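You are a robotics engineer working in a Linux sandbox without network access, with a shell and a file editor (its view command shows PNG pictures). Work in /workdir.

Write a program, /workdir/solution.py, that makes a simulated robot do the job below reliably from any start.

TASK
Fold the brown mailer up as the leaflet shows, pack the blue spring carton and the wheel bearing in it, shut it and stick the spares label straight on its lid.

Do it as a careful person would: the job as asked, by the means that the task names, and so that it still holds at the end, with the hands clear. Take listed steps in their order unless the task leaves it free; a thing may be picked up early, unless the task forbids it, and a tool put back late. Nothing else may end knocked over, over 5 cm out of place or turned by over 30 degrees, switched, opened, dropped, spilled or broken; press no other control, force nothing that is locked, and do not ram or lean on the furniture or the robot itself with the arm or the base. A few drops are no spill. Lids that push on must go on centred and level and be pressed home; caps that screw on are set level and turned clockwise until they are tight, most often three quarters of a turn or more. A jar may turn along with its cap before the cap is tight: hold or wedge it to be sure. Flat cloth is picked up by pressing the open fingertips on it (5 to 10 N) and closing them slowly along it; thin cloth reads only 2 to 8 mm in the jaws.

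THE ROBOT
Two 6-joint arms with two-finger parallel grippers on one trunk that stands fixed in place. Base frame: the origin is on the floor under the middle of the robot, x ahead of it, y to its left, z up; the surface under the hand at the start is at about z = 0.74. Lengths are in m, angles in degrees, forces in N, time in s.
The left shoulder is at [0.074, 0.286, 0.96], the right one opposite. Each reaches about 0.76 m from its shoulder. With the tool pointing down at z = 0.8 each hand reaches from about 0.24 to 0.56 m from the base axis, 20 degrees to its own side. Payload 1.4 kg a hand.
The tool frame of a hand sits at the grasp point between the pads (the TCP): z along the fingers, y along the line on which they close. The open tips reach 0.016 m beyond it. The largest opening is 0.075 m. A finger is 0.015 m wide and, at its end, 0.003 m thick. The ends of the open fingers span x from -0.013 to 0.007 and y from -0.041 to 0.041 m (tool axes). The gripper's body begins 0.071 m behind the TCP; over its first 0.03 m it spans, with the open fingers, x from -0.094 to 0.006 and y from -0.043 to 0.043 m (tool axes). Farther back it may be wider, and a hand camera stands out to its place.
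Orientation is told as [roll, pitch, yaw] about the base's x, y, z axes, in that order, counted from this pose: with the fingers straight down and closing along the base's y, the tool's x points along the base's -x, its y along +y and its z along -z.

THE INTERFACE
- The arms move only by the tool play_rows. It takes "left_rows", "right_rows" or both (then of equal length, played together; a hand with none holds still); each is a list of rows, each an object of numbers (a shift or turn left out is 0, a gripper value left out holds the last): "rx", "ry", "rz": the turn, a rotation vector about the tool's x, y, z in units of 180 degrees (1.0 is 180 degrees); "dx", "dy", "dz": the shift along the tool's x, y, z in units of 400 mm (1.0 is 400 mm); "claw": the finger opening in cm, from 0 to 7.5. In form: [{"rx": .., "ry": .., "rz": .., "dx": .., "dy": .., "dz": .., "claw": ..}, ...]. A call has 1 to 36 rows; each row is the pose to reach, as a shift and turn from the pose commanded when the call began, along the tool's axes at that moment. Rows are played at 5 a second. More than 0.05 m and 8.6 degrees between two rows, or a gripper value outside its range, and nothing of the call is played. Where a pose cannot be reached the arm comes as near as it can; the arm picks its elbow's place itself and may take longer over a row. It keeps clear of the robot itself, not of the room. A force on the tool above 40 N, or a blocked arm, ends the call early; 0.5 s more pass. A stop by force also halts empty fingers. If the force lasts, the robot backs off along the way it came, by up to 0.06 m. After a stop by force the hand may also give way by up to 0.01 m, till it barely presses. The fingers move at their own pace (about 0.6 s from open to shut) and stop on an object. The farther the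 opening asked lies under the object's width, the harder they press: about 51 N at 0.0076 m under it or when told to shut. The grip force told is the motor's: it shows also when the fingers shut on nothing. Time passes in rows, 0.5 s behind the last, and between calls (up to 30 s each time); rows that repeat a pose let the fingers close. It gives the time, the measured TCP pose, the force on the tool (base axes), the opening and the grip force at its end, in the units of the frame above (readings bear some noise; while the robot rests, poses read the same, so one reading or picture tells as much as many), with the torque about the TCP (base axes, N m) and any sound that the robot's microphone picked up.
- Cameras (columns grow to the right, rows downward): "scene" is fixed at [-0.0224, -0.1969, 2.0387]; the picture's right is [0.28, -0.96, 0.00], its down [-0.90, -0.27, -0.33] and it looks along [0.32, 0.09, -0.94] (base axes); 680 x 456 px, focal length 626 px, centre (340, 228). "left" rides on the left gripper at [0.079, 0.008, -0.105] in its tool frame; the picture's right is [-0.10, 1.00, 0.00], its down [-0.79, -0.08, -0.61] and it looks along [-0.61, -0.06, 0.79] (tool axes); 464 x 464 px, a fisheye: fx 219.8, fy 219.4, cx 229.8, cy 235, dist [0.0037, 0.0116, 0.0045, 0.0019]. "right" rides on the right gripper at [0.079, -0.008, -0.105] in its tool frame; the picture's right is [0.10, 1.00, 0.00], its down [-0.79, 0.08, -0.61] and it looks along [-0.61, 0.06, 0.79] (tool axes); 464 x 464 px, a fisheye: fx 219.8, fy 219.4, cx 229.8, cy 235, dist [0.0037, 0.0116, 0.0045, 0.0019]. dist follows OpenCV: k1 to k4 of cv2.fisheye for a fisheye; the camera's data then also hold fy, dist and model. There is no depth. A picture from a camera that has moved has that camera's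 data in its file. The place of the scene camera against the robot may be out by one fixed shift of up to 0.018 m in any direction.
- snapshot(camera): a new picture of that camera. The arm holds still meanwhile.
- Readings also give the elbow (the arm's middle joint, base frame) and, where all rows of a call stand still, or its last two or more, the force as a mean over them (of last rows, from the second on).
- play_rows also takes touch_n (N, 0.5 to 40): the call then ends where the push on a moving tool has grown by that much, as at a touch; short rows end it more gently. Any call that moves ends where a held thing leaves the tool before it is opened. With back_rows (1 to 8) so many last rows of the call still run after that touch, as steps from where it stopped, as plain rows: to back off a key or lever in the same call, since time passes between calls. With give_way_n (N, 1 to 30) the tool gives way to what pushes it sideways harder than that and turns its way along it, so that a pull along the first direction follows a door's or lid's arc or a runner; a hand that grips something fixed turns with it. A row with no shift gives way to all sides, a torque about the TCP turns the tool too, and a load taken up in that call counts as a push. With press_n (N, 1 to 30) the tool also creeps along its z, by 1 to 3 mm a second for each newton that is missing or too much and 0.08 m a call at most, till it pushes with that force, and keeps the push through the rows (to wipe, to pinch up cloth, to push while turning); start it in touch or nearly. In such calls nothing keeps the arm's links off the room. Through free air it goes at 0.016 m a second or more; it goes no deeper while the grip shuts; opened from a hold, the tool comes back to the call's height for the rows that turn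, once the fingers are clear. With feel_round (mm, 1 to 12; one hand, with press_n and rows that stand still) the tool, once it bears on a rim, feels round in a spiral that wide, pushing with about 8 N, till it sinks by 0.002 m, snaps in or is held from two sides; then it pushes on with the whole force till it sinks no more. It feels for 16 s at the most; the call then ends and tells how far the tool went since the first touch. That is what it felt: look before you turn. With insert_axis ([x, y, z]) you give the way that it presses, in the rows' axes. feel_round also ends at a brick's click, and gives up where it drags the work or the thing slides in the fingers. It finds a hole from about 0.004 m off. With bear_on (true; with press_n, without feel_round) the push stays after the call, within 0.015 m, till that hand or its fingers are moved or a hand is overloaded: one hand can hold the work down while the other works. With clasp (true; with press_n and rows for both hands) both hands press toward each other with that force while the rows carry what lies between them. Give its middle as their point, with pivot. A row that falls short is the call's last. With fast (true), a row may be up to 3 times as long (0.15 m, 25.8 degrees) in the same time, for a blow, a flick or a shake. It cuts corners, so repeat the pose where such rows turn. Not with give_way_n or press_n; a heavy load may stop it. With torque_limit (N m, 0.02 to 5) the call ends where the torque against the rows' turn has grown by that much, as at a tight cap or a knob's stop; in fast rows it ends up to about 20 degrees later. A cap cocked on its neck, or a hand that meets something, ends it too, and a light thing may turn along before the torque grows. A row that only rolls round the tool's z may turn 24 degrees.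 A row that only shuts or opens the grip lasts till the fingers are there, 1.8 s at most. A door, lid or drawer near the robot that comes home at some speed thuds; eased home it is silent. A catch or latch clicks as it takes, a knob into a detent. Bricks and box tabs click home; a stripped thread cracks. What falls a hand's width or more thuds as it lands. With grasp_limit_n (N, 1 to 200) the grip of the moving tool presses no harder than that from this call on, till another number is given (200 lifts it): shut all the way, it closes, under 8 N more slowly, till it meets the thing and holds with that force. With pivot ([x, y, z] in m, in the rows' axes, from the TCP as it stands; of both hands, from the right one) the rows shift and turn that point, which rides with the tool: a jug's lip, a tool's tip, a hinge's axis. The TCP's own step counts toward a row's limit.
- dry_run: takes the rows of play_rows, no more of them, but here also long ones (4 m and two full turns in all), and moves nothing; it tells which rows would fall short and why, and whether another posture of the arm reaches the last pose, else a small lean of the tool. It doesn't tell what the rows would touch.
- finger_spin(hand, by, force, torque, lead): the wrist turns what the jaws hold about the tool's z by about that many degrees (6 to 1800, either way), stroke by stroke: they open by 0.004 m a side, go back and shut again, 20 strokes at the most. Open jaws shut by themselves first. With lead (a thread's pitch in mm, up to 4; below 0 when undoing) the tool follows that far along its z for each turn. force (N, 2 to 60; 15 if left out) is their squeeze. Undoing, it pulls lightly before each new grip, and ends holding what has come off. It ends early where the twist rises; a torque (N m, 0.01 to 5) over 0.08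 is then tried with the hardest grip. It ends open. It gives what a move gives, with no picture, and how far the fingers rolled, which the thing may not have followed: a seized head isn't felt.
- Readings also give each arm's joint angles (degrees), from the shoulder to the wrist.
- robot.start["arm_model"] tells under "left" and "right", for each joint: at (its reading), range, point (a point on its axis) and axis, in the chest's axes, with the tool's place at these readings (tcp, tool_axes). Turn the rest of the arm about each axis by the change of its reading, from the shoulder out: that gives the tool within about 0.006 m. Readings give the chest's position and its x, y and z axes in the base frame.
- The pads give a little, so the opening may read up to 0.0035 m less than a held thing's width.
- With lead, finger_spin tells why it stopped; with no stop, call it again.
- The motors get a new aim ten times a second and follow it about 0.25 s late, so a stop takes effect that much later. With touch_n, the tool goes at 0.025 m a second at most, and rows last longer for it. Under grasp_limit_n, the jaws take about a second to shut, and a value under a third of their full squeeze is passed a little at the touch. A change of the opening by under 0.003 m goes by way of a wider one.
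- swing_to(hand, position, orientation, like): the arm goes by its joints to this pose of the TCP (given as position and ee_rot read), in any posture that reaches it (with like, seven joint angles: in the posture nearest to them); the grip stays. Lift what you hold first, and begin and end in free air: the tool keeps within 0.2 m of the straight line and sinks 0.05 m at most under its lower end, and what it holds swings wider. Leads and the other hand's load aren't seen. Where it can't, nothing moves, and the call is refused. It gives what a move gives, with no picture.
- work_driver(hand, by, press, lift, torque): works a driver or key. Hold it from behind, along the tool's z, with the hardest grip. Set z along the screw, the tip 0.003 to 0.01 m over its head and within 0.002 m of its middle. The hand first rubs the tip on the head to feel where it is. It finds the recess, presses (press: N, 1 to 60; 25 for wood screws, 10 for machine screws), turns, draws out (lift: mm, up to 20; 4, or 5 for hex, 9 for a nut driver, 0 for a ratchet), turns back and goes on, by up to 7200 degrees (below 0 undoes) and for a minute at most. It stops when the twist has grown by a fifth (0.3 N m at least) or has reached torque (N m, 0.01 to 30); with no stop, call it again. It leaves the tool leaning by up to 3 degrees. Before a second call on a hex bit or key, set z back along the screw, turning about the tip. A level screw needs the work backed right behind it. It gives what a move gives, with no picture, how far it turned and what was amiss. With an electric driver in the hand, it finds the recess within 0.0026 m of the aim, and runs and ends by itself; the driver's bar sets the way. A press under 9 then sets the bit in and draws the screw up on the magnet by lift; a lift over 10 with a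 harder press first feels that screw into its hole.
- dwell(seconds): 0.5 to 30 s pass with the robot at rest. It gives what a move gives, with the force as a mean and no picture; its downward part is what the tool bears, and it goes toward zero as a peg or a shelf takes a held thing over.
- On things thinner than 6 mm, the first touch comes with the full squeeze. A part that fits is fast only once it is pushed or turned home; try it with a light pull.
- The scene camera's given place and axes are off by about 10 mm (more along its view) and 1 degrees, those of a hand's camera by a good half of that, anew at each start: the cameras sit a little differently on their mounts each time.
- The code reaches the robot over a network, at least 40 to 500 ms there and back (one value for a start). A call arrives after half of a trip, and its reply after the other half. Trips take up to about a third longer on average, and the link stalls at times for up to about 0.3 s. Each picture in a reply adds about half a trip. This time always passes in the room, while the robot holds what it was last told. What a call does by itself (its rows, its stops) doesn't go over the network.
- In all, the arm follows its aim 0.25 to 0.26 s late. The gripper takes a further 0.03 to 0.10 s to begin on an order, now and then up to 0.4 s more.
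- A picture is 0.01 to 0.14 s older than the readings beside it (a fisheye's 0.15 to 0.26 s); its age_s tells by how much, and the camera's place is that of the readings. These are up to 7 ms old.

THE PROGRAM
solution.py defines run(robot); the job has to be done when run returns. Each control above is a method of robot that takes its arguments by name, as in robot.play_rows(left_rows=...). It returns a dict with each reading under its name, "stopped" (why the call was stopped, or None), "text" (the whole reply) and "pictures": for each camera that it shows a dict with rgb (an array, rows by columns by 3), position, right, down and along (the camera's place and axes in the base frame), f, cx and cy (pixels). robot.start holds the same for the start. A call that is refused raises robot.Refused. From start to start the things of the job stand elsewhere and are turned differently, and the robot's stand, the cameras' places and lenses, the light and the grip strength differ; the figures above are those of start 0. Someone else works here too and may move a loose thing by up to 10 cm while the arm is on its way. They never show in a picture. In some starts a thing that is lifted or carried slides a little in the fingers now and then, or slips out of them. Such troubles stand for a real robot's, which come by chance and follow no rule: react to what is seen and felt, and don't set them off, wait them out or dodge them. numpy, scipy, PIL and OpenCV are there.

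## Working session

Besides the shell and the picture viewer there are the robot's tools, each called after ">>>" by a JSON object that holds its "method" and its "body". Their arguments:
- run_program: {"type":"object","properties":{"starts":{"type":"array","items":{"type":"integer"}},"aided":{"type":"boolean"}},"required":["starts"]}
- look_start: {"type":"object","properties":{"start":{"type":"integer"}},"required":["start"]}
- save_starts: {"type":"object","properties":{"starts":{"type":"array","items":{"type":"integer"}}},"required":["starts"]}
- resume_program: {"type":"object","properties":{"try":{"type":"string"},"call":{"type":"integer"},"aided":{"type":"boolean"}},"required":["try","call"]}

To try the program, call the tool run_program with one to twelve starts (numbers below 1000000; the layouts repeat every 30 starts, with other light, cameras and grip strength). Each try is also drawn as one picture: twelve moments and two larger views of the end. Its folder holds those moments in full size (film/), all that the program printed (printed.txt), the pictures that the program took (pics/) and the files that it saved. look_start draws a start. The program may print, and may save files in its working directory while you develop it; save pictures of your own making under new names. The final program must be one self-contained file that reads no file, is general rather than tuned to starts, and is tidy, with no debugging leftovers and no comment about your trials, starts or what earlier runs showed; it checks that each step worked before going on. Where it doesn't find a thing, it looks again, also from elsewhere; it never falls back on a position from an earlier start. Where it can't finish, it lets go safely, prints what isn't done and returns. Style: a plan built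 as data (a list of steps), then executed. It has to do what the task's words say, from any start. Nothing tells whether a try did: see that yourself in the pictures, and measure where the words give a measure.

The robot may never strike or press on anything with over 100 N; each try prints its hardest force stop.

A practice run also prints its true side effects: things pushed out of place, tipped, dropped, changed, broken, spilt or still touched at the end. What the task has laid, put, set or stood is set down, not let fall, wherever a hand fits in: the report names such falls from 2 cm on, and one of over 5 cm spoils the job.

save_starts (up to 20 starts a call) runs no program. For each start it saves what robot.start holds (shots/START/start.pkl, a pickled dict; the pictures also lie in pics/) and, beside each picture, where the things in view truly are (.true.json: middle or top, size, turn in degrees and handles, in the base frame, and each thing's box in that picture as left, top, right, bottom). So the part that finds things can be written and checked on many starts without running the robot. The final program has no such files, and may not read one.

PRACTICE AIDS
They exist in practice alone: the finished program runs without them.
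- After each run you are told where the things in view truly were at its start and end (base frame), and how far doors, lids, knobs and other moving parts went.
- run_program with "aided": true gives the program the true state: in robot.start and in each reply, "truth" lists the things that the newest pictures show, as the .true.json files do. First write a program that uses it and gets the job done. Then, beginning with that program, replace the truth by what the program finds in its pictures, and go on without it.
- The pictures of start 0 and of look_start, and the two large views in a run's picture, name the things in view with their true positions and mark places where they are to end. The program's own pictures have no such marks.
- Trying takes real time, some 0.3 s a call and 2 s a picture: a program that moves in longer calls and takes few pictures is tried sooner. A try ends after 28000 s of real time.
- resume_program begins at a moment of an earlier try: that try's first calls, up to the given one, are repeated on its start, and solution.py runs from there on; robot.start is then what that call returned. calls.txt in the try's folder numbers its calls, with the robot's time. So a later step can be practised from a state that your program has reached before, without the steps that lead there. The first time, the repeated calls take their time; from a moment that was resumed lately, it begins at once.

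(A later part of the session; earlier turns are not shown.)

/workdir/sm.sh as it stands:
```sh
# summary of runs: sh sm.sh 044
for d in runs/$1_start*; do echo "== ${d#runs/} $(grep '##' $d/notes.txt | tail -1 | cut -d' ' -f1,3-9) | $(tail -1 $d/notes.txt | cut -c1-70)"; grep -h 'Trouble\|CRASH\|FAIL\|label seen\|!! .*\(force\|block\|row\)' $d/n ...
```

>>> {"method": "run_program", "body": {"starts": [9,10,11,13,15,17,19,20,22,23,24,25], "aided": true}}

```text
start 9: the program ran to its end; ended at 719 s after 275 calls; force stops 0; side effects: none; picture: runs/056_start9/film.png
truly, at the start (base frame, m): brown mailer middle [0.329, -0.11, 0.741], turned -37.0 degrees; blue spring carton middle [0.454, 0.275, 0.749], turned -46.0 degrees; brown mailer inside top [0.332, -0.107, 0.743], turned -37.0 degrees; wheel bearing middle [0.304, 0.254, 0.748], turned -67.0 degrees; spares label middle [0.293, -0.425, 0.815], turned -98.0 degrees; brown mailer right front ear middle [0.37, -0.247, 0.741], turned to -0.0 degrees (shut 90.0, open 0.0); brown mailer front wall middle [0.277, -0.178, 0.741], turned to 0.0 degrees (shut 90.0, open 0.0); brown mailer right outer wall middle [0.427, -0.184, 0.741], turned to -0.0 degrees (shut 90.0, open 0.0); brown mailer right wall top middle [0.453, -0.204, 0.741], turned to 0.0 degrees (shut 90.0, open 0.0); brown mailer left back ear middle [0.289, 0.027, 0.741], turned to 0.0 degrees (shut 90.0, open 0.0); brown mailer right inner wall middle [0.479, -0.223, 0.741], turned to 0.0 degrees (shut 90.0, open 0.0); brown mailer left lid wing middle [0.35, 0.089, 0.741], turned to 0.0 degrees (shut 90.0, open 0.0); brown mailer left wall top middle [0.205, -0.016, 0.741], turned to -0.0 degrees (shut 90.0,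 open 0.0); brown mailer left inner wall middle [0.179, 0.004, 0.741], turned to 0.0 degrees (shut 90.0, open 0.0); brown mailer left outer wall middle [0.231, -0.036, 0.741], turned to -0.0 degrees (shut 90.0, open 0.0); label feeder middle [0.331, -0.43, 0.777], turned -98.0 degrees
truly, at the end (base frame, m): brown mailer middle [0.435, 0.045, 0.741], turned -87.0 degrees; blue spring carton middle [0.376, 0.542, 0.749], turned 38.0 degrees; brown mailer inside top [0.439, 0.046, 0.743], turned -87.0 degrees; wheel bearing middle [0.493, 0.558, 0.748], turned -52.0 degrees; spares label middle [0.293, -0.425, 0.815], turned -98.0 degrees; label feeder middle [0.331, -0.43, 0.777], turned -98.0 degrees; brown mailer left lid wing middle [0.491, 0.152, 0.856], turned to 0.6 degrees (shut 90.0, open 0.0); brown mailer left wall top middle [0.431, 0.136, 0.801], turned to 81.1 degrees (shut 90.0, open 0.0); brown mailer left front ear middle [0.397, 0.134, 0.771], turned to 89.5 degrees (shut 90.0, open 0.0); brown mailer left outer wall middle [0.43, 0.139, 0.771], turned to 89.6 degrees (shut 90.0, open 0.0); brown mailer left inner wall middle [0.431, 0.132, 0.773], turned to 98.2 degrees (shut 90.0, open 0.0)
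truly, parts that move: brown mailer right front ear turns from 90 (shut) to 0 (open) degrees: -0 at the start, -20.1 to 162.9 on the way, 89.5 at the end; brown mailer front wall turns from 90 (shut) to 0 (open) degrees: 0 at the start, 0 to 145.2 on the way, 86.1 at the end; brown mailer right outer wall turns from 90 (shut) to 0 (open) degrees: -0 at the start, -0 to 90.5 on the way, 89.5 at the end; brown mailer right wall top turns from 90 (shut) to 0 (open) degrees: 0 at the start, -0.1 to 98.7 on the way, 83 at the end; brown mailer left back ear turns from 90 (shut) to 0 (open) degrees: 0 at the start, -5.9 to 171.9 on the way, 89.5 at the end; brown mailer right inner wall turns from 90 (shut) to 0 (open) degrees: 0 at the start, 0 to 107.2 on the way, 96.3 at the end; brown mailer left lid wing turns from 90 (shut) to 0 (open) degrees: 0 at the start, 0 to 0.9 on the way, 0.6 at the end; brown mailer left wall top turns from 90 (shut) to 0 (open) degrees: -0 at the start, -0 to 98.2 on the way, 81.1 at the end

start 10: the program ran to its end; ended at 1041 s after 467 calls; force stops 0; side effects: none; picture: runs/056_start10/film.png
truly, at the start (base frame, m): brown mailer middle [0.473, -0.122, 0.741], turned -42.0 degrees; blue spring carton middle [0.386, 0.209, 0.749], turned 115.0 degrees; brown mailer inside top [0.476, -0.119, 0.743], turned -42.0 degrees; wheel bearing middle [0.476, 0.273, 0.748], turned -79.0 degrees; spares label middle [0.556, -0.419, 0.815], turned -81.0 degrees; brown mailer front wall middle [0.416, -0.186, 0.741], turned to 0.0 degrees (shut 90.0, open 0.0); brown mailer left front ear middle [0.331, -0.109, 0.741], turned to -0.0 degrees (shut 90.0, open 0.0); brown mailer left outer wall middle [0.382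, -0.04, 0.741], turned to -0.0 degrees (shut 90.0, open 0.0); brown mailer left wall top middle [0.358, -0.018, 0.741], turned to 0.0 degrees (shut 90.0, open 0.0); brown mailer right front ear middle [0.502, -0.262, 0.741], turned to -0.0 degrees (shut 90.0, open 0.0); brown mailer left inner wall middle [0.334, 0.003, 0.741], turned to 0.0 degrees (shut 90.0, open 0.0); brown mailer left back ear middle [0.445, 0.017, 0.741], turned to 0.0 degrees (shut 90.0, open 0.0); brown mailer back wall middle [0.531, -0.058, 0.741], turned to -0.0 degrees (shut 90.0, open 0.0); brown mailer right outer wall middle [0.565, -0.205, 0.741], turned to -0.0 degrees (shut 90.0, open 0.0); brown mailer right wall top middle [0.589, -0.227, 0.741], turned to 0.0 degrees (shut 90.0, open 0.0); brown mailer right back ear middle [0.615, -0.136, 0.741], turned to 0.0 degrees (shut 90.0, open 0.0)
truly, at the end (base frame, m): brown mailer middle [0.438, 0.031, 0.741], turned -85.0 degrees; spares label middle [0.442, 0.016, 0.8], turned -85.0 degrees; label feeder middle [0.593, -0.413, 0.777], turned -81.0 degrees; brown mailer left wall top middle [0.429, 0.121, 0.801], turned to 80.7 degrees (shut 90.0, open 0.0); brown mailer left outer wall middle [0.429, 0.124, 0.771], turned to 89.6 degrees (shut 90.0, open 0.0); brown mailer left inner wall middle [0.429, 0.117, 0.773], turned to 98.5 degrees (shut 90.0, open 0.0); brown mailer left back ear middle [0.46, 0.124, 0.769], turned to 89.5 degrees (shut 90.0, open 0.0); brown mailer left lid wing middle [0.43, 0.111, 0.777], turned to 94.6 degrees (shut 90.0, open 0.0)
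truly, parts that move: brown mailer front wall turns from 90 (shut) to 0 (open) degrees: 0 at the start, 0 to 146 on the way, 85.8 at the end; brown mailer left front ear turns from 90 (shut) to 0 (open) degrees: -0 at the start, -22.3 to 168.4 on the way, 89.5 at the end; brown mailer left outer wall turns from 90 (shut) to 0 (open) degrees: -0 at the start, -0.2 to 90.6 on the way, 89.6 at the end; brown mailer left wall top turns from 90 (shut) to 0 (open) degrees: 0 at the start, -0.1 to 98 on the way, 80.7 at the end; brown mailer right front ear turns from 90 (shut) to 0 (open) degrees: -0 at the start, -22.3 to 165.5 on the way, 89.5 at the end; brown mailer left inner wall turns from 90 (shut) to 0 (open) degrees: 0 at the start, -0.1 to 109.6 on the way, 98.5 at the end; brown mailer left back ear turns from 90 (shut) to 0 (open) degrees: 0 at the start, -6.2 to 171.5 on the way, 89.5 at the end; brown mailer back wall turns from 90 (shut) to 0 (open) degrees: -0 at the start, -0.1 to 138.7 on the way, 91.3 at the end

start 11: the program ran to its end; ended at 947 s after 398 calls; force stops 0; side effects: none; picture: runs/056_start11/film.png
truly, at the start (base frame, m): brown mailer middle [0.516, 0.01, 0.741], turned 33.0 degrees; blue spring carton middle [0.588, 0.413, 0.749], turned -65.0 degrees; brown mailer inside top [0.514, 0.014, 0.743], turned 33.0 degrees; wheel bearing middle [0.397, 0.394, 0.748], turned -160.0 degrees; spares label middle [0.518, -0.235, 0.815], turned -58.0 degrees; brown mailer left inner wall middle [0.358, -0.092, 0.741], turned to 0.0 degrees (shut 90.0, open 0.0); brown mailer left wall top middle [0.385, -0.075, 0.741], turned to 0.0 degrees (shut 90.0, open 0.0); brown mailer left back ear middle [0.374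, 0.019, 0.741], turned to 0.0 degrees (shut 90.0, open 0.0); brown mailer left outer wall middle [0.413, -0.057, 0.741], turned to -0.0 degrees (shut 90.0, open 0.0); brown mailer left lid wing middle [0.336, 0.098, 0.741], turned to 0.0 degrees (shut 90.0, open 0.0); brown mailer left front ear middle [0.466, -0.123, 0.741], turned to -0.0 degrees (shut 90.0, open 0.0); brown mailer back wall middle [0.469, 0.083, 0.741], turned to -0.0 degrees (shut 90.0, open 0.0); brown mailer lid middle [0.423, 0.153, 0.741], turned to -0.0 degrees (shut 90.0, open 0.0); brown mailer tuck flap middle [0.379, 0.221, 0.741], turned to -0.0 degrees (shut 90.0, open 0.0); label feeder middle [0.55, -0.215, 0.777], turned -58.0 degrees; brown mailer front wall middle [0.563, -0.061, 0.741], turned to 0.0 degrees (shut 90.0, open 0.0)
truly, at the end (base frame, m): brown mailer middle [0.281, 0.194, 0.741], turned -105.0 degrees; blue spring carton middle [0.38, 0.533, 0.749], turned 36.0 degrees; brown mailer inside top [0.285, 0.193, 0.743], turned -105.0 degrees; wheel bearing middle [0.521, 0.524, 0.748], turned -149.0 degrees; spares label middle [0.518, -0.235, 0.815], turned -58.0 degrees; brown mailer left inner wall middle [0.329, 0.376, 0.744], turned to 1.0 degrees (shut 90.0, open 0.0); brown mailer left wall top middle [0.32, 0.344, 0.742], turned to 0.9 degrees (shut 90.0, open 0.0); brown mailer left lid wing middle [0.415, 0.266, 0.842], turned to 0.3 degrees (shut 90.0, open 0.0); brown mailer left front ear middle [0.253, 0.32, 0.77], turned to 0.4 degrees (shut 90.0, open 0.0); brown mailer left outer wall middle [0.312, 0.313, 0.742], turned to 0.8 degrees (shut 90.0, open 0.0); brown mailer left back ear middle [0.378, 0.287, 0.766], turned to -0.4 degrees (shut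 90.0, open 0.0); brown mailer tuck flap middle [0.404, 0.162, 0.913], turned to 55.2 degrees (shut 90.0, open 0.0); brown mailer lid middle [0.389, 0.166, 0.841], turned to -0.5 degrees (shut 90.0, open 0.0); brown mailer front wall middle [0.224, 0.209, 0.771], turned to 83.9 degrees (shut 90.0, open 0.0); brown mailer back wall middle [0.35, 0.176, 0.768], turned to 61.5 degrees (shut 90.0, open 0.0); label feeder middle [0.55, -0.215, 0.777], turned -58.0 degrees
truly, parts that move: brown mailer left inner wall turns from 90 (shut) to 0 (open) degrees: 0 at the start, 0 to 1 on the way, 1 at the end; brown mailer left wall top turns from 90 (shut) to 0 (open) degrees: 0 at the start, 0 to 7 on the way, 0.9 at the end; brown mailer left back ear turns from 90 (shut) to 0 (open) degrees: 0 at the start, -5.1 to 1.5 on the way, -0.4 at the end; brown mailer left outer wall turns from 90 (shut) to 0 (open) degrees: -0 at the start, -0 to 2.6 on the way, 0.8 at the end; brown mailer left lid wing turns from 90 (shut) to 0 (open) degrees: 0 at the start, 0 to 0.5 on the way, 0.3 at the end; brown mailer left front ear turns from 90 (shut) to 0 (open) degrees: -0 at the start, -13.9 to 0.4 on the way, 0.4 at the end; brown mailer back wall turns from 90 (shut) to 0 (open) degrees: -0 at the start, -0.2 to 138.1 on the way, 61.5 at the end; brown mailer lid turns from 90 (shut) to 0 (open) degrees: -0 at the start, -0.8 to 12.7 on the way, -0.5 at the end

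start 13: the program ran to its end; ended at 1150 s after 521 calls; force stops 0; side effects: none; picture: runs/056_start13/film.png
truly, at the start (base frame, m): brown mailer middle [0.319, -0.082, 0.741], turned -116.0 degrees; blue spring carton middle [0.434, 0.166, 0.749], turned -123.0 degrees; brown mailer inside top [0.322, -0.083, 0.743], turned -116.0 degrees; wheel bearing middle [0.299, 0.234, 0.748], turned -103.0 degrees; spares label middle [0.384, -0.402, 0.815], turned -92.0 degrees; brown mailer left front ear middle [0.294, 0.059, 0.741], turned to -0.0 degrees (shut 90.0, open 0.0); brown mailer right outer wall middle [0.264, -0.192, 0.741], turned to -0.0 degrees (shut 90.0, open 0.0); brown mailer left wall top middle [0.388, 0.058, 0.741], turned to 0.0 degrees (shut 90.0, open 0.0); brown mailer left inner wall middle [0.402, 0.087, 0.741], turned to 0.0 degrees (shut 90.0, open 0.0); brown mailer left outer wall middle [0.373, 0.028, 0.741], turned to -0.0 degrees (shut 90.0, open 0.0); brown mailer right back ear middle [0.343, -0.222, 0.741], turned to 0.0 degrees (shut 90.0, open 0.0); brown mailer back wall middle [0.396, -0.12, 0.741], turned to -0.0 degrees (shut 90.0, open 0.0); brown mailer right wall top middle [0.249, -0.221, 0.741], turned to 0.0 degrees (shut 90.0, open 0.0); brown mailer right front ear middle [0.192, -0.147, 0.741], turned to -0.0 degrees (shut 90.0, open 0.0); brown mailer front wall middle [0.242, -0.043, 0.741], turned to 0.0 degrees (shut 90.0, open 0.0); brown mailer right inner wall middle [0.235, -0.25, 0.741], turned to 0.0 degrees (shut 90.0, open 0.0)
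truly, at the end (base frame, m): brown mailer middle [0.439, 0.037, 0.741], turned -82.0 degrees; spares label middle [0.443, 0.018, 0.8], turned -84.0 degrees; label feeder middle [0.422, -0.403, 0.777], turned -92.0 degrees; brown mailer left wall top middle [0.427, 0.126, 0.801], turned to 81.9 degrees (shut 90.0, open 0.0); brown mailer left outer wall middle [0.427, 0.129, 0.771], turned to 89.6 degrees (shut 90.0, open 0.0); brown mailer left inner wall middle [0.428, 0.122, 0.772], turned to 97.3 degrees (shut 90.0, open 0.0); brown mailer left back ear middle [0.458, 0.13, 0.769], turned to 89.5 degrees (shut 90.0, open 0.0); brown mailer left lid wing middle [0.429, 0.114, 0.777], turned to 100.2 degrees (shut 90.0, open 0.0)
truly, parts that move: brown mailer left front ear turns from 90 (shut) to 0 (open) degrees: -0 at the start, -19.6 to 172 on the way, 89.5 at the end; brown mailer right outer wall turns from 90 (shut) to 0 (open) degrees: -0 at the start, -0.1 to 90.7 on the way, 89.6 at the end; brown mailer left wall top turns from 90 (shut) to 0 (open) degrees: 0 at the start, -0.1 to 98.7 on the way, 81.9 at the end; brown mailer left inner wall turns from 90 (shut) to 0 (open) degrees: 0 at the start, 0 to 110.7 on the way, 97.3 at the end; brown mailer left outer wall turns from 90 (shut) to 0 (open) degrees: -0 at the start, -0 to 90.7 on the way, 89.6 at the end; brown mailer right back ear turns from 90 (shut) to 0 (open) degrees: 0 at the start, -1.1 to 172 on the way, 89.5 at the end; brown mailer back wall turns from 90 (shut) to 0 (open) degrees: -0 at the start, -0.1 to 138.3 on the way, 91.3 at the end; brown mailer right wall top turns from 90 (shut) to 0 (open) degrees: 0 at the start, 0 to 98.2 on the way, 80.4 at the end

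start 15: the program ran to its end; ended at 1148 s after 484 calls; force stops 0; side effects: none; picture: runs/056_start15/film.png
truly, at the start (base frame, m): brown mailer middle [0.446, -0.049, 0.741], turned -59.0 degrees; blue spring carton middle [0.511, 0.268, 0.749], turned -79.0 degrees; brown mailer inside top [0.449, -0.047, 0.743], turned -59.0 degrees; wheel bearing middle [0.426, 0.336, 0.748], turned -114.0 degrees; spares label middle [0.518, -0.362, 0.815], turned -66.0 degrees; label feeder middle [0.553, -0.346, 0.777], turned -66.0 degrees; brown mailer right front ear middle [0.433, -0.191, 0.741], turned to -0.0 degrees (shut 90.0, open 0.0); brown mailer left inner wall middle [0.349, 0.113, 0.741], turned to 0.0 degrees (shut 90.0, open 0.0); brown mailer right inner wall middle [0.543, -0.21, 0.741], turned to 0.0 degrees (shut 90.0, open 0.0); brown mailer front wall middle [0.373, -0.093, 0.741], turned to 0.0 degrees (shut 90.0, open 0.0); brown mailer right wall top middle [0.526, -0.182, 0.741], turned to 0.0 degrees (shut 90.0, open 0.0); brown mailer right outer wall middle [0.51, -0.154, 0.741], turned to -0.0 degrees (shut 90.0, open 0.0)
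truly, at the end (base frame, m): brown mailer middle [0.437, 0.034, 0.741], turned -84.0 degrees; spares label middle [0.44, 0.02, 0.8], turned -83.0 degrees; label feeder middle [0.552, -0.347, 0.777], turned -66.0 degrees; brown mailer left wall top middle [0.427, 0.124, 0.801], turned to 81.4 degrees (shut 90.0, open 0.0); brown mailer left outer wall middle [0.427, 0.127, 0.771], turned to 89.6 degrees (shut 90.0, open 0.0); brown mailer left inner wall middle [0.428, 0.12, 0.773], turned to 97.8 degrees (shut 90.0, open 0.0); brown mailer left back ear middle [0.458, 0.127, 0.769], turned to 89.5 degrees (shut 90.0, open 0.0); brown mailer left lid wing middle [0.429, 0.112, 0.777], turned to 98.4 degrees (shut 90.0, open 0.0)
truly, parts that move: brown mailer right front ear turns from 90 (shut) to 0 (open) degrees: -0 at the start, -21.3 to 160.9 on the way, 89.5 at the end; brown mailer left inner wall turns from 90 (shut) to 0 (open) degrees: 0 at the start, -0.1 to 111.5 on the way, 97.8 at the end; brown mailer right inner wall turns from 90 (shut) to 0 (open) degrees: 0 at the start, 0 to 111.1 on the way, 97.8 at the end; brown mailer front wall turns from 90 (shut) to 0 (open) degrees: 0 at the start, 0 to 145.6 on the way, 85.6 at the end; brown mailer right wall top turns from 90 (shut) to 0 (open) degrees: 0 at the start, 0 to 98.6 on the way, 81.4 at the end; brown mailer right outer wall turns from 90 (shut) to 0 (open) degrees: -0 at the start, -0 to 90.5 on the way, 89.6 at the end; brown mailer left back ear turns from 90 (shut) to 0 (open) degrees: 0 at the start, -5.1 to 171.9 on the way, 89.5 at the end; brown mailer left outer wall turns from 90 (shut) to 0 (open) degrees: -0 at the start, -0.4 to 90.6 on the way, 89.6 at the end

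start 17: the program ran to its end; ended at 1147 s after 488 calls; force stops 0; side effects: none; picture: runs/056_start17/film.png
truly, at the start (base frame, m): brown mailer middle [0.394, -0.019, 0.741], turned -112.0 degrees; blue spring carton middle [0.547, 0.258, 0.749], turned 174.0 degrees; brown mailer inside top [0.398, -0.021, 0.743], turned -112.0 degrees; wheel bearing middle [0.384, 0.38, 0.748], turned 13.0 degrees; spares label middle [0.322, -0.323, 0.815], turned -96.0 degrees; brown mailer right front ear middle [0.272, -0.094, 0.741], turned to -0.0 degrees (shut 90.0, open 0.0); brown mailer right outer wall middle [0.348, -0.133, 0.741], turned to -0.0 degrees (shut 90.0, open 0.0); brown mailer right wall top middle [0.336, -0.164, 0.741], turned to 0.0 degrees (shut 90.0, open 0.0); brown mailer right inner wall middle [0.324, -0.194, 0.741], turned to 0.0 degrees (shut 90.0, open 0.0); brown mailer front wall middle [0.314, 0.013, 0.741], turned to 0.0 degrees (shut 90.0, open 0.0); brown mailer right back ear middle [0.43, -0.157, 0.741], turned to 0.0 degrees (shut 90.0, open 0.0); label feeder middle [0.36, -0.326, 0.777], turned -96.0 degrees; brown mailer back wall middle [0.474, -0.051, 0.741], turned to -0.0 degrees (shut 90.0, open 0.0); brown mailer left front ear middle [0.358, 0.119, 0.741], turned to -0.0 degrees (shut 90.0, open 0.0); brown mailer right lid wing middle [0.514, -0.179, 0.741], turned to 0.0 degrees (shut 90.0, open 0.0); brown mailer left outer wall middle [0.44, 0.095, 0.741], turned to -0.0 degrees (shut 90.0, open 0.0)
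truly, at the end (base frame, m): brown mailer middle [0.427, 0.04, 0.741], turned -81.0 degrees; spares label middle [0.427, 0.018, 0.8], turned -84.0 degrees; label feeder middle [0.36, -0.326, 0.777], turned -96.0 degrees; brown mailer left wall top middle [0.414, 0.129, 0.801], turned to 81.5 degrees (shut 90.0, open 0.0); brown mailer left outer wall middle [0.413, 0.132, 0.771], turned to 89.6 degrees (shut 90.0, open 0.0); brown mailer left inner wall middle [0.415, 0.125, 0.773], turned to 97.8 degrees (shut 90.0, open 0.0); brown mailer left back ear middle [0.445, 0.133, 0.769], turned to 89.5 degrees (shut 90.0, open 0.0); brown mailer left lid wing middle [0.416, 0.118, 0.777], turned to 98.7 degrees (shut 90.0, open 0.0)
truly, parts that move: brown mailer right front ear turns from 90 (shut) to 0 (open) degrees: -0 at the start, -19.4 to 164.2 on the way, 89.5 at the end; brown mailer right outer wall turns from 90 (shut) to 0 (open) degrees: -0 at the start, -0 to 90.6 on the way, 89.6 at the end; brown mailer right wall top turns from 90 (shut) to 0 (open) degrees: 0 at the start, -0.1 to 98.4 on the way, 82.7 at the end; brown mailer right inner wall turns from 90 (shut) to 0 (open) degrees: 0 at the start, 0 to 111.4 on the way, 96.6 at the end; brown mailer front wall turns from 90 (shut) to 0 (open) degrees: 0 at the start, 0 to 144.9 on the way, 85.4 at the end; brown mailer right back ear turns from 90 (shut) to 0 (open) degrees: 0 at the start, -1.1 to 172 on the way, 89.5 at the end; brown mailer back wall turns from 90 (shut) to 0 (open) degrees: -0 at the start, -0.2 to 138.1 on the way, 91.3 at the end; brown mailer left front ear turns from 90 (shut) to 0 (open) degrees: -0 at the start, -19.4 to 161.3 on the way, 89.5 at the end

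start 19: the program ran to its end; ended at 1040 s after 473 calls; force stops 0; side effects: none; picture: runs/056_start19/film.png
truly, at the start (base frame, m): brown mailer middle [0.534, -0.096, 0.741], turned 43.0 degrees; blue spring carton middle [0.558, 0.287, 0.749], turned 6.0 degrees; brown mailer inside top [0.531, -0.093, 0.743], turned 43.0 degrees; wheel bearing middle [0.449, 0.18, 0.748], turned 139.0 degrees; spares label middle [0.551, -0.451, 0.815], turned -101.0 degrees; brown mailer left back ear middle [0.392, -0.112, 0.741], turned to 0.0 degrees (shut 90.0, open 0.0); brown mailer left lid wing middle [0.341, -0.041, 0.741], turned to 0.0 degrees (shut 90.0, open 0.0); brown mailer left inner wall middle [0.396, -0.224, 0.741], turned to 0.0 degrees (shut 90.0, open 0.0); brown mailer left wall top middle [0.419, -0.202, 0.741], turned to 0.0 degrees (shut 90.0, open 0.0); brown mailer left outer wall middle [0.444, -0.18, 0.741], turned to -0.0 degrees (shut 90.0, open 0.0); brown mailer back wall middle [0.475, -0.033, 0.741], turned to -0.0 degrees (shut 90.0, open 0.0); brown mailer lid middle [0.418, 0.029, 0.741], turned to -0.0 degrees (shut 90.0, open 0.0); brown mailer left front ear middle [0.507, -0.236, 0.741], turned to -0.0 degrees (shut 90.0, open 0.0); brown mailer tuck flap middle [0.363, 0.088, 0.741], turned to -0.0 degrees (shut 90.0, open 0.0); brown mailer front wall middle [0.592, -0.159, 0.741], turned to 0.0 degrees (shut 90.0, open 0.0); brown mailer right lid wing middle [0.494, 0.1, 0.741], turned to 0.0 degrees (shut 90.0, open 0.0)
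truly, at the end (base frame, m): brown mailer middle [0.423, 0.052, 0.741], turned -78.0 degrees; spares label middle [0.429, 0.034, 0.8], turned -79.0 degrees; label feeder middle [0.588, -0.458, 0.777], turned -101.0 degrees; brown mailer left wall top middle [0.404, 0.14, 0.801], turned to 81.4 degrees (shut 90.0, open 0.0); brown mailer left outer wall middle [0.403, 0.143, 0.771], turned to 89.6 degrees (shut 90.0, open 0.0); brown mailer left back ear middle [0.434, 0.146, 0.769], turned to 89.5 degrees (shut 90.0, open 0.0); brown mailer left inner wall middle [0.405, 0.136, 0.773], turned to 97.8 degrees (shut 90.0, open 0.0); brown mailer left lid wing middle [0.407, 0.128, 0.777], turned to 99.7 degrees (shut 90.0, open 0.0)
truly, parts that move: brown mailer left back ear turns from 90 (shut) to 0 (open) degrees: 0 at the start, -4.4 to 172 on the way, 89.5 at the end; brown mailer left lid wing turns from 90 (shut) to 0 (open) degrees: 0 at the start, 0 to 166.3 on the way, 99.7 at the end; brown mailer left inner wall turns from 90 (shut) to 0 (open) degrees: 0 at the start, 0 to 110.8 on the way, 97.8 at the end; brown mailer left wall top turns from 90 (shut) to 0 (open) degrees: 0 at the start, 0 to 97.7 on the way, 81.4 at the end; brown mailer left outer wall turns from 90 (shut) to 0 (open) degrees: -0 at the start, -0 to 90.7 on the way, 89.6 at the end; brown mailer back wall turns from 90 (shut) to 0 (open) degrees: -0 at the start, -0.1 to 137.6 on the way, 91.3 at the end; brown mailer lid turns from 90 (shut) to 0 (open) degrees: -0 at the start, -1.6 to 91.1 on the way, 91.1 at the end; brown mailer left front ear turns from 90 (shut) to 0 (open) degrees: -0 at the start, -22.1 to 169.8 on the way, 89.5 at the end

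start 20: the program ran to its end; ended at 1176 s after 501 calls; force stops 0; side effects: none; picture: runs/056_start20/film.png
truly, at the start (base frame, m): brown mailer middle [0.418, 0.165, 0.741], turned -157.0 degrees; blue spring carton middle [0.464, 0.473, 0.749], turned 132.0 degrees; brown mailer inside top [0.42, 0.161, 0.743], turned -157.0 degrees; wheel bearing middle [0.494, 0.353, 0.748], turned 177.0 degrees; spares label middle [0.48, -0.234, 0.815], turned -106.0 degrees; brown mailer right inner wall middle [0.245, 0.09, 0.741], turned to -0.0 degrees (shut 90.0, open 0.0); brown mailer right wall top middle [0.275, 0.103, 0.741], turned to -0.0 degrees (shut 90.0, open 0.0); brown mailer right back ear middle [0.346, 0.041, 0.741], turned to 0.0 degrees (shut 90.0, open 0.0); brown mailer right outer wall middle [0.305, 0.116, 0.741], turned to -0.0 degrees (shut 90.0, open 0.0); brown mailer right lid wing middle [0.391, -0.034, 0.741], turned to 0.0 degrees (shut 90.0, open 0.0); brown mailer right front ear middle [0.279, 0.197, 0.741], turned to -0.0 degrees (shut 90.0, open 0.0); brown mailer front wall middle [0.384, 0.243, 0.741], turned to 0.0 degrees (shut 90.0, open 0.0); brown mailer back wall middle [0.452, 0.085, 0.741], turned to -0.0 degrees (shut 90.0, open 0.0); brown mailer lid middle [0.486, 0.008, 0.741], turned to -0.0 degrees (shut 90.0, open 0.0); brown mailer left front ear middle [0.49, 0.288, 0.741], turned to -0.0 degrees (shut 90.0, open 0.0); brown mailer tuck flap middle [0.518, -0.066, 0.741], turned to -0.0 degrees (shut 90.0, open 0.0)
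truly, at the end (base frame, m): brown mailer middle [0.429, 0.02, 0.741], turned -86.0 degrees; spares label middle [0.431, 0.003, 0.8], turned -85.0 degrees; label feeder middle [0.516, -0.245, 0.777], turned -106.0 degrees; brown mailer left wall top middle [0.422, 0.11, 0.801], turned to 81.5 degrees (shut 90.0, open 0.0); brown mailer left outer wall middle [0.422, 0.114, 0.771], turned to 89.6 degrees (shut 90.0, open 0.0); brown mailer left inner wall middle [0.422, 0.106, 0.773], turned to 97.7 degrees (shut 90.0, open 0.0); brown mailer left lid wing middle [0.423, 0.099, 0.777], turned to 98.5 degrees (shut 90.0, open 0.0)
truly, parts that move: brown mailer right inner wall turns from 90 (shut) to 0 (open) degrees: -0 at the start, -0 to 109.9 on the way, 96.9 at the end; brown mailer right wall top turns from 90 (shut) to 0 (open) degrees: -0 at the start, -0 to 98.4 on the way, 82.4 at the end; brown mailer right back ear turns from 90 (shut) to 0 (open) degrees: 0 at the start, -1.1 to 170.9 on the way, 89.5 at the end; brown mailer right outer wall turns from 90 (shut) to 0 (open) degrees: -0 at the start, -0 to 90.9 on the way, 89.6 at the end; brown mailer right lid wing turns from 90 (shut) to 0 (open) degrees: 0 at the start, -0.1 to 165.6 on the way, 98.4 at the end; brown mailer right front ear turns from 90 (shut) to 0 (open) degrees: -0 at the start, -21.5 to 172 on the way, 89.5 at the end; brown mailer front wall turns from 90 (shut) to 0 (open) degrees: 0 at the start, 0 to 145.7 on the way, 85.8 at the end; brown mailer back wall turns from 90 (shut) to 0 (open) degrees: -0 at the start, -0.1 to 138.7 on the way, 91.3 at the end

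start 22: the program ran to its end; ended at 1102 s after 518 calls; force stops 0; side effects: none; picture: runs/056_start22/film.png
truly, at the start (base frame, m): brown mailer middle [0.389, 0.18, 0.741], turned 154.0 degrees; blue spring carton middle [0.366, 0.368, 0.749], turned -16.0 degrees; brown mailer inside top [0.387, 0.176, 0.743], turned 154.0 degrees; wheel bearing middle [0.471, 0.382, 0.748], turned 90.0 degrees; spares label middle [0.5, -0.156, 0.815], turned -80.0 degrees; brown mailer tuck flap middle [0.279, -0.045, 0.741], turned to -0.0 degrees (shut 90.0, open 0.0); brown mailer lid middle [0.314, 0.027, 0.741], turned to -0.0 degrees (shut 90.0, open 0.0); brown mailer right front ear middle [0.323, 0.307, 0.741], turned to -0.0 degrees (shut 90.0, open 0.0); brown mailer right lid wing middle [0.221, 0.072, 0.741], turned to 0.0 degrees (shut 90.0, open 0.0); brown mailer left lid wing middle [0.407, -0.019, 0.741], turned to 0.0 degrees (shut 90.0, open 0.0); brown mailer back wall middle [0.351, 0.103, 0.741], turned to -0.0 degrees (shut 90.0, open 0.0); brown mailer front wall middle [0.427, 0.257, 0.741], turned to 0.0 degrees (shut 90.0, open 0.0); brown mailer right outer wall middle [0.279, 0.234, 0.741], turned to -0.0 degrees (shut 90.0, open 0.0); brown mailer right wall top middle [0.249, 0.249, 0.741], turned to 0.0 degrees (shut 90.0, open 0.0); brown mailer right inner wall middle [0.22, 0.263, 0.741], turned to 0.0 degrees (shut 90.0, open 0.0); brown mailer right back ear middle [0.249, 0.155, 0.741], turned to 0.0 degrees (shut 90.0, open 0.0)
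truly, at the end (base frame, m): brown mailer middle [0.439, 0.039, 0.741], turned -85.0 degrees; spares label middle [0.439, 0.021, 0.8], turned -83.0 degrees; brown mailer left wall top middle [0.431, 0.129, 0.801], turned to 80.7 degrees (shut 90.0, open 0.0); brown mailer left outer wall middle [0.431, 0.132, 0.771], turned to 89.6 degrees (shut 90.0, open 0.0); brown mailer left inner wall middle [0.431, 0.125, 0.773], turned to 98.5 degrees (shut 90.0, open 0.0); brown mailer left back ear middle [0.463, 0.132, 0.77], turned to 89.5 degrees (shut 90.0, open 0.0); brown mailer left lid wing middle [0.434, 0.118, 0.777], turned to 99.2 degrees (shut 90.0, open 0.0); label feeder middle [0.538, -0.15, 0.777], turned -80.0 degrees
truly, parts that move: brown mailer tuck flap turns from 90 (shut) to 0 (open) degrees: -0 at the start, -0 to 112.6 on the way, 86.5 at the end; brown mailer lid turns from 90 (shut) to 0 (open) degrees: -0 at the start, -1.5 to 92.8 on the way, 92.7 at the end; brown mailer right front ear turns from 90 (shut) to 0 (open) degrees: -0 at the start, -18.9 to 160.6 on the way, 89.5 at the end; brown mailer right lid wing turns from 90 (shut) to 0 (open) degrees: 0 at the start, 0 to 171.1 on the way, 100.8 at the end; brown mailer left lid wing turns from 90 (shut) to 0 (open) degrees: 0 at the start, -0.1 to 165.5 on the way, 99.2 at the end; brown mailer back wall turns from 90 (shut) to 0 (open) degrees: -0 at the start, -0.1 to 138.1 on the way, 89.7 at the end; brown mailer front wall turns from 90 (shut) to 0 (open) degrees: 0 at the start, 0 to 144.7 on the way, 85.5 at the end; brown mailer right outer wall turns from 90 (shut) to 0 (open) degrees: -0 at the start, -0 to 90.6 on the way, 89.6 at the end

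start 23: the program ran to its end; ended at 960 s after 459 calls; force stops 0; side effects: none; picture: runs/056_start23/film.png
truly, at the start (base frame, m): brown mailer middle [0.41, 0.038, 0.741], turned -60.0 degrees; blue spring carton middle [0.571, 0.287, 0.749], turned 35.0 degrees; brown mailer inside top [0.413, 0.04, 0.743], turned -60.0 degrees; wheel bearing middle [0.467, 0.452, 0.748], turned 141.0 degrees; spares label middle [0.349, -0.265, 0.815], turned -73.0 degrees; brown mailer left inner wall middle [0.317, 0.201, 0.741], turned to 0.0 degrees (shut 90.0, open 0.0); brown mailer left wall top middle [0.333, 0.173, 0.741], turned to 0.0 degrees (shut 90.0, open 0.0); brown mailer left outer wall middle [0.349, 0.145, 0.741], turned to -0.0 degrees (shut 90.0, open 0.0); brown mailer left front ear middle [0.28, 0.096, 0.741], turned to -0.0 degrees (shut 90.0, open 0.0); brown mailer front wall middle [0.335, -0.005, 0.741], turned to 0.0 degrees (shut 90.0, open 0.0); brown mailer right front ear middle [0.393, -0.104, 0.741], turned to -0.0 degrees (shut 90.0, open 0.0); brown mailer left back ear middle [0.427, 0.179, 0.741], turned to 0.0 degrees (shut 90.0, open 0.0); label feeder middle [0.385, -0.254, 0.777], turned -73.0 degrees; brown mailer right outer wall middle [0.471, -0.069, 0.741], turned to -0.0 degrees (shut 90.0, open 0.0); brown mailer right wall top middle [0.487, -0.098, 0.741], turned to 0.0 degrees (shut 90.0, open 0.0); brown mailer back wall middle [0.485, 0.08, 0.741], turned to -0.0 degrees (shut 90.0, open 0.0)
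truly, at the end (base frame, m): brown mailer middle [0.432, 0.039, 0.741], turned -82.0 degrees; spares label middle [0.432, 0.02, 0.8], turned -82.0 degrees; label feeder middle [0.385, -0.254, 0.777], turned -72.0 degrees; brown mailer left wall top middle [0.419, 0.128, 0.801], turned to 82.1 degrees (shut 90.0, open 0.0); brown mailer left outer wall middle [0.419, 0.132, 0.771], turned to 89.6 degrees (shut 90.0, open 0.0); brown mailer left inner wall middle [0.42, 0.125, 0.772], turned to 97.2 degrees (shut 90.0, open 0.0); brown mailer left back ear middle [0.45, 0.133, 0.769], turned to 89.5 degrees (shut 90.0, open 0.0); brown mailer left lid wing middle [0.421, 0.116, 0.777], turned to 103.0 degrees (shut 90.0, open 0.0)
truly, parts that move: brown mailer left inner wall turns from 90 (shut) to 0 (open) degrees: 0 at the start, -0.1 to 109.7 on the way, 97.2 at the end; brown mailer left wall top turns from 90 (shut) to 0 (open) degrees: 0 at the start, -0.1 to 98.6 on the way, 82.1 at the end; brown mailer left outer wall turns from 90 (shut) to 0 (open) degrees: -0 at the start, -0 to 90.6 on the way, 89.6 at the end; brown mailer left front ear turns from 90 (shut) to 0 (open) degrees: -0 at the start, -22.4 to 172 on the way, 89.5 at the end; brown mailer front wall turns from 90 (shut) to 0 (open) degrees: 0 at the start, 0 to 146 on the way, 86.4 at the end; brown mailer right front ear turns from 90 (shut) to 0 (open) degrees: -0 at the start, -22.4 to 165.5 on the way, 89.5 at the end; brown mailer left back ear turns from 90 (shut) to 0 (open) degrees: 0 at the start, -5 to 172 on the way, 89.5 at the end; brown mailer right outer wall turns from 90 (shut) to 0 (open) degrees: -0 at the start, -0 to 90.4 on the way, 89.6 at the end

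start 24: the program ran to its end; ended at 1203 s after 540 calls; force stops 0; side effects: none; picture: runs/056_start24/film.png
truly, at the start (base frame, m): brown mailer middle [0.497, -0.021, 0.741], turned 144.0 degrees; blue spring carton middle [0.611, 0.383, 0.749], turned 150.0 degrees; brown mailer inside top [0.495, -0.024, 0.743], turned 144.0 degrees; wheel bearing middle [0.513, 0.194, 0.748], turned 139.0 degrees; spares label middle [0.478, -0.434, 0.815], turned -51.0 degrees; brown mailer right lid wing middle [0.313, -0.098, 0.741], turned to 0.0 degrees (shut 90.0, open 0.0); brown mailer lid middle [0.397, -0.158, 0.741], turned to -0.0 degrees (shut 90.0, open 0.0); brown mailer tuck flap middle [0.349, -0.223, 0.741], turned to -0.0 degrees (shut 90.0, open 0.0); brown mailer right back ear middle [0.355, -0.021, 0.741], turned to 0.0 degrees (shut 90.0, open 0.0); brown mailer back wall middle [0.447, -0.09, 0.741], turned to -0.0 degrees (shut 90.0, open 0.0); brown mailer left lid wing middle [0.48, -0.22, 0.741], turned to 0.0 degrees (shut 90.0, open 0.0); brown mailer right outer wall middle [0.398, 0.052, 0.741], turned to -0.0 degrees (shut 90.0, open 0.0); brown mailer right wall top middle [0.372, 0.071, 0.741], turned to 0.0 degrees (shut 90.0, open 0.0); brown mailer right inner wall middle [0.346, 0.09, 0.741], turned to 0.0 degrees (shut 90.0, open 0.0); brown mailer left back ear middle [0.54, -0.157, 0.741], turned to 0.0 degrees (shut 90.0, open 0.0); brown mailer right front ear middle [0.455, 0.115, 0.741], turned to -0.0 degrees (shut 90.0, open 0.0)
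truly, at the end (base frame, m): brown mailer middle [0.511, 0.055, 0.741], turned -28.0 degrees; spares label middle [0.478, -0.434, 0.815], turned -51.0 degrees; label feeder middle [0.507, -0.41, 0.777], turned -51.0 degrees; brown mailer left lid wing middle [0.443, 0.094, 0.828], turned to 100.0 degrees (shut 90.0, open 0.0); brown mailer left wall top middle [0.431, 0.098, 0.801], turned to 81.7 degrees (shut 90.0, open 0.0)
truly, parts that move: brown mailer right lid wing turns from 90 (shut) to 0 (open) degrees: 0 at the start, 0 to 171.3 on the way, 97.8 at the end; brown mailer lid turns from 90 (shut) to 0 (open) degrees: -0 at the start, -2 to 67.9 on the way, 51.3 at the end; brown mailer tuck flap turns from 90 (shut) to 0 (open) degrees: -0 at the start, -0 to 97 on the way, 49.8 at the end; brown mailer right back ear turns from 90 (shut) to 0 (open) degrees: 0 at the start, -1.1 to 172 on the way, 89.5 at the end; brown mailer back wall turns from 90 (shut) to 0 (open) degrees: -0 at the start, -0.4 to 138.2 on the way, 91.2 at the end; brown mailer left lid wing turns from 90 (shut) to 0 (open) degrees: 0 at the start, 0 to 167.4 on the way, 100 at the end; brown mailer right outer wall turns from 90 (shut) to 0 (open) degrees: -0 at the start, -0 to 90.6 on the way, 89.6 at the end; brown mailer right wall top turns from 90 (shut) to 0 (open) degrees: 0 at the start, -0.1 to 98.3 on the way, 80.9 at the end

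start 25: the program ran to its end; ended at 1180 s after 468 calls; force stops 0; side effects: none; picture: runs/056_start25/film.png
truly, at the start (base frame, m): brown mailer middle [0.365, -0.014, 0.741], turned -122.0 degrees; blue spring carton middle [0.256, 0.274, 0.749], turned 36.0 degrees; brown mailer inside top [0.368, -0.017, 0.743], turned -122.0 degrees; wheel bearing middle [0.512, 0.179, 0.748], turned -166.0 degrees; spares label middle [0.463, -0.329, 0.815], turned -58.0 degrees; brown mailer right outer wall middle [0.299, -0.118, 0.741], turned to -0.0 degrees (shut 90.0, open 0.0); brown mailer right wall top middle [0.281, -0.146, 0.741], turned to 0.0 degrees (shut 90.0, open 0.0); brown mailer right inner wall middle [0.264, -0.173, 0.741], turned to 0.0 degrees (shut 90.0, open 0.0); brown mailer right back ear middle [0.374, -0.157, 0.741], turned to 0.0 degrees (shut 90.0, open 0.0); brown mailer right front ear middle [0.232, -0.066, 0.741], turned to -0.0 degrees (shut 90.0, open 0.0); brown mailer back wall middle [0.437, -0.061, 0.741], turned to -0.0 degrees (shut 90.0, open 0.0); brown mailer right lid wing middle [0.454, -0.194, 0.741], turned to 0.0 degrees (shut 90.0, open 0.0); brown mailer left front ear middle [0.355, 0.128, 0.741], turned to -0.0 degrees (shut 90.0, open 0.0); brown mailer front wall middle [0.292, 0.032, 0.741], turned to 0.0 degrees (shut 90.0, open 0.0); brown mailer left outer wall middle [0.431, 0.089, 0.741], turned to -0.0 degrees (shut 90.0, open 0.0); brown mailer lid middle [0.509, -0.106, 0.741], turned to -0.0 degrees (shut 90.0, open 0.0)
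truly, at the end (base frame, m): brown mailer middle [0.436, 0.028, 0.741], turned -86.0 degrees; spares label middle [0.435, 0.007, 0.8], turned -85.0 degrees; label feeder middle [0.495, -0.309, 0.777], turned -58.0 degrees; brown mailer left wall top middle [0.429, 0.118, 0.801], turned to 81.7 degrees (shut 90.0, open 0.0); brown mailer left outer wall middle [0.429, 0.121, 0.771], turned to 89.6 degrees (shut 90.0, open 0.0); brown mailer left inner wall middle [0.43, 0.114, 0.772], turned to 97.5 degrees (shut 90.0, open 0.0); brown mailer left back ear middle [0.46, 0.12, 0.769], turned to 89.5 degrees (shut 90.0, open 0.0); brown mailer left lid wing middle [0.431, 0.107, 0.777], turned to 98.1 degrees (shut 90.0, open 0.0)
truly, parts that move: brown mailer right outer wall turns from 90 (shut) to 0 (open) degrees: -0 at the start, -0 to 90.6 on the way, 89.6 at the end; brown mailer right wall top turns from 90 (shut) to 0 (open) degrees: 0 at the start, 0 to 98.7 on the way, 82.2 at the end; brown mailer right inner wall turns from 90 (shut) to 0 (open) degrees: 0 at the start, 0 to 109.9 on the way, 97.1 at the end; brown mailer right back ear turns from 90 (shut) to 0 (open) degrees: 0 at the start, -1.2 to 172 on the way, 89.5 at the end; brown mailer right front ear turns from 90 (shut) to 0 (open) degrees: -0 at the start, -19.8 to 166.9 on the way, 89.8 at the end; brown mailer back wall turns from 90 (shut) to 0 (open) degrees: -0 at the start, -0.1 to 138.2 on the way, 91.3 at the end; brown mailer right lid wing turns from 90 (shut) to 0 (open) degrees: 0 at the start, 0 to 170.1 on the way, 98.5 at the end; brown mailer left front ear turns from 90 (shut) to 0 (open) degrees: -0 at the start, -19.8 to 164.3 on the way, 89.5 at the end
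```

```bash
cd /workdir && cp -r src old/src_056; sh sm.sh 056 | cut -c1-190
```

```text
== 056_start10 466 t1040 The mailer is packed, shut and | 467 label true [-2. 3. -2.] -0.2
431 label seen [-1. 4.] -0.5 agree 0.97 score 0.75 true [-1. 6. 10.] -1.1
466 label seen [-2. 2.] -0.8 agree 0.96 score 0.78 true [-2. 3. -2.] -0.2
== 056_start11 397 t946 Not done: click the right wall's | 398 label true [337. 339. 13.] 46.9
21 T: get the carton out of the way: the carton isn't in the hand
328 T: click the right wall's tabs home: no click was heard
355 T: click the right wall's tabs home: the mailer isn't to be seen
376 T: click the right wall's tabs home: the mailer isn't to be seen
397 T: click the right wall's tabs home: the mailer isn't to be seen
  x3 Trouble while trying to click the right wall's tabs home: the mailer isn't to be seen
== 056_start13 520 t1150 The mailer is packed, shut and | 521 label true [2. 1. -2.] -1.8
163 T: stand the back wall up: there is no room to raise the back wall
485 label seen [0. 3.] -2.4 agree 0.98 score 0.77 None
520 label seen [2. 0.] -1.6 agree 0.97 score 0.79 true [2. 1. -2.] -1.8
== 056_start15 483 t1146 The mailer is packed, shut and | 484 label true [-3. 2. -2.] 1.0
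448 label seen [-3. 3.] 0.8 agree 0.99 score 0.79 true [-3. 4. 11.] 0.9
483 label seen [-3. 1.] 0.8 agree 0.99 score 0.85 true [-3. 2. -2.] 1.0
== 056_start17 487 t1146 The mailer is packed, shut and | 488 label true [5. -4. -2.] -2.7
452 label seen [5. -3.] -2.0 agree 0.99 score 0.83 true [5. 1. 13.] -2.7
487 label seen [4. -5.] -2.9 agree 0.97 score 0.84 true [5. -4. -2.] -2.7
== 056_start19 472 t1039 The mailer is packed, shut and | 473 label true [2. 2. -2.] -1.1
288 T: pack the carton: the carton has moved
437 label seen [2. 3.] 0.8 agree 0.96 score 0.78 true [1. 5. 10.] -1.3
472 label seen [1. 2.] -1.6 agree 0.99 score 0.87 true [2. 2. -2.] -1.1
== 056_start20 500 t1175 The mailer is packed, shut and | 501 label true [0. 1. -2.] 0.9
9 !! right hand row 14 (row 14: joint 4 at its end (1 is at the shoulder); s
23 T: get the bearing out of the way: the bearing isn't in the hand
28 T: get the bearing out of the way: the bearing isn't where it was
340 !! left hand row 6 (row 6: the arm can't take that pose from this posture
465 label seen [1. 2.] 0.8 agree 0.96 score 0.71 true [1. 4. 10.] 0.7
500 label seen [0. -0.] 0.3 agree 0.95 score 0.77 true [0. 1. -2.] 0.9
== 056_start22 517 t1101 The mailer is packed, shut and | 518 label true [1. -2. -2.] 2.0
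248 !! stopped in the arm was blocked; the commanded pose is now the measured
250 !! stopped in the arm was blocked; the commanded pose is now the measured
328 T: pack the carton: the carton isn't in the hand
463 T: take the label: the feeder isn't where it was
482 label seen [2. 2.] 2.1 agree 0.93 score 0.70 true [1. 4. 12.] 1.2
517 label seen [1. -1.] 1.1 agree 0.96 score 0.80 true [1. -2. -2.] 2.0
== 056_start23 458 t960 The mailer is packed, shut and | 459 label true [2. -3. -2.] 0.0
423 label seen [2. -2.] -1.9 agree 0.98 score 0.80 None
458 label seen [2. -3.] -0.8 agree 0.96 score 0.82 true [2. -3. -2.] 0.0
== 056_start24 539 t1203 Not done: shut the lid; take | 540 label true [183. -447. 13.] -23.0
183 T: stand the back wall up: there is no room to raise the back wall
469 T: shut the lid: the lid doesn't follow the fingers
491 T: shut the lid: the lid doesn't follow the fingers
512 T: shut the lid: the lid doesn't follow the fingers
535 T: shut the lid: the lid doesn't follow the fingers
  x2 pick the front wall up
== 056_start25 467 t1179 The mailer is packed, shut and | 468 label true [4. -2. -2.] 0.9
432 label seen [1. -1.] -2.6 agree 0.95 score 0.75 None
467 label seen [5. -3.] 0.6 agree 0.92 score 0.76 true [4. -2. -2.] 0.9
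== 056_start9 274 t665 Not done: bring the mailer to | 275 label true [445. -167. 13.] -11.0
265 T: bring the mailer to where it can be shut: there is no room to shut the mailer
272 T: bring the mailer to where it can be shut: there is no room to shut the mailer
273 T: bring the mailer to where it can be shut: there is no room to shut the mailer
274 T: bring the mailer to where it can be shut: there is no room to shut the mailer
```

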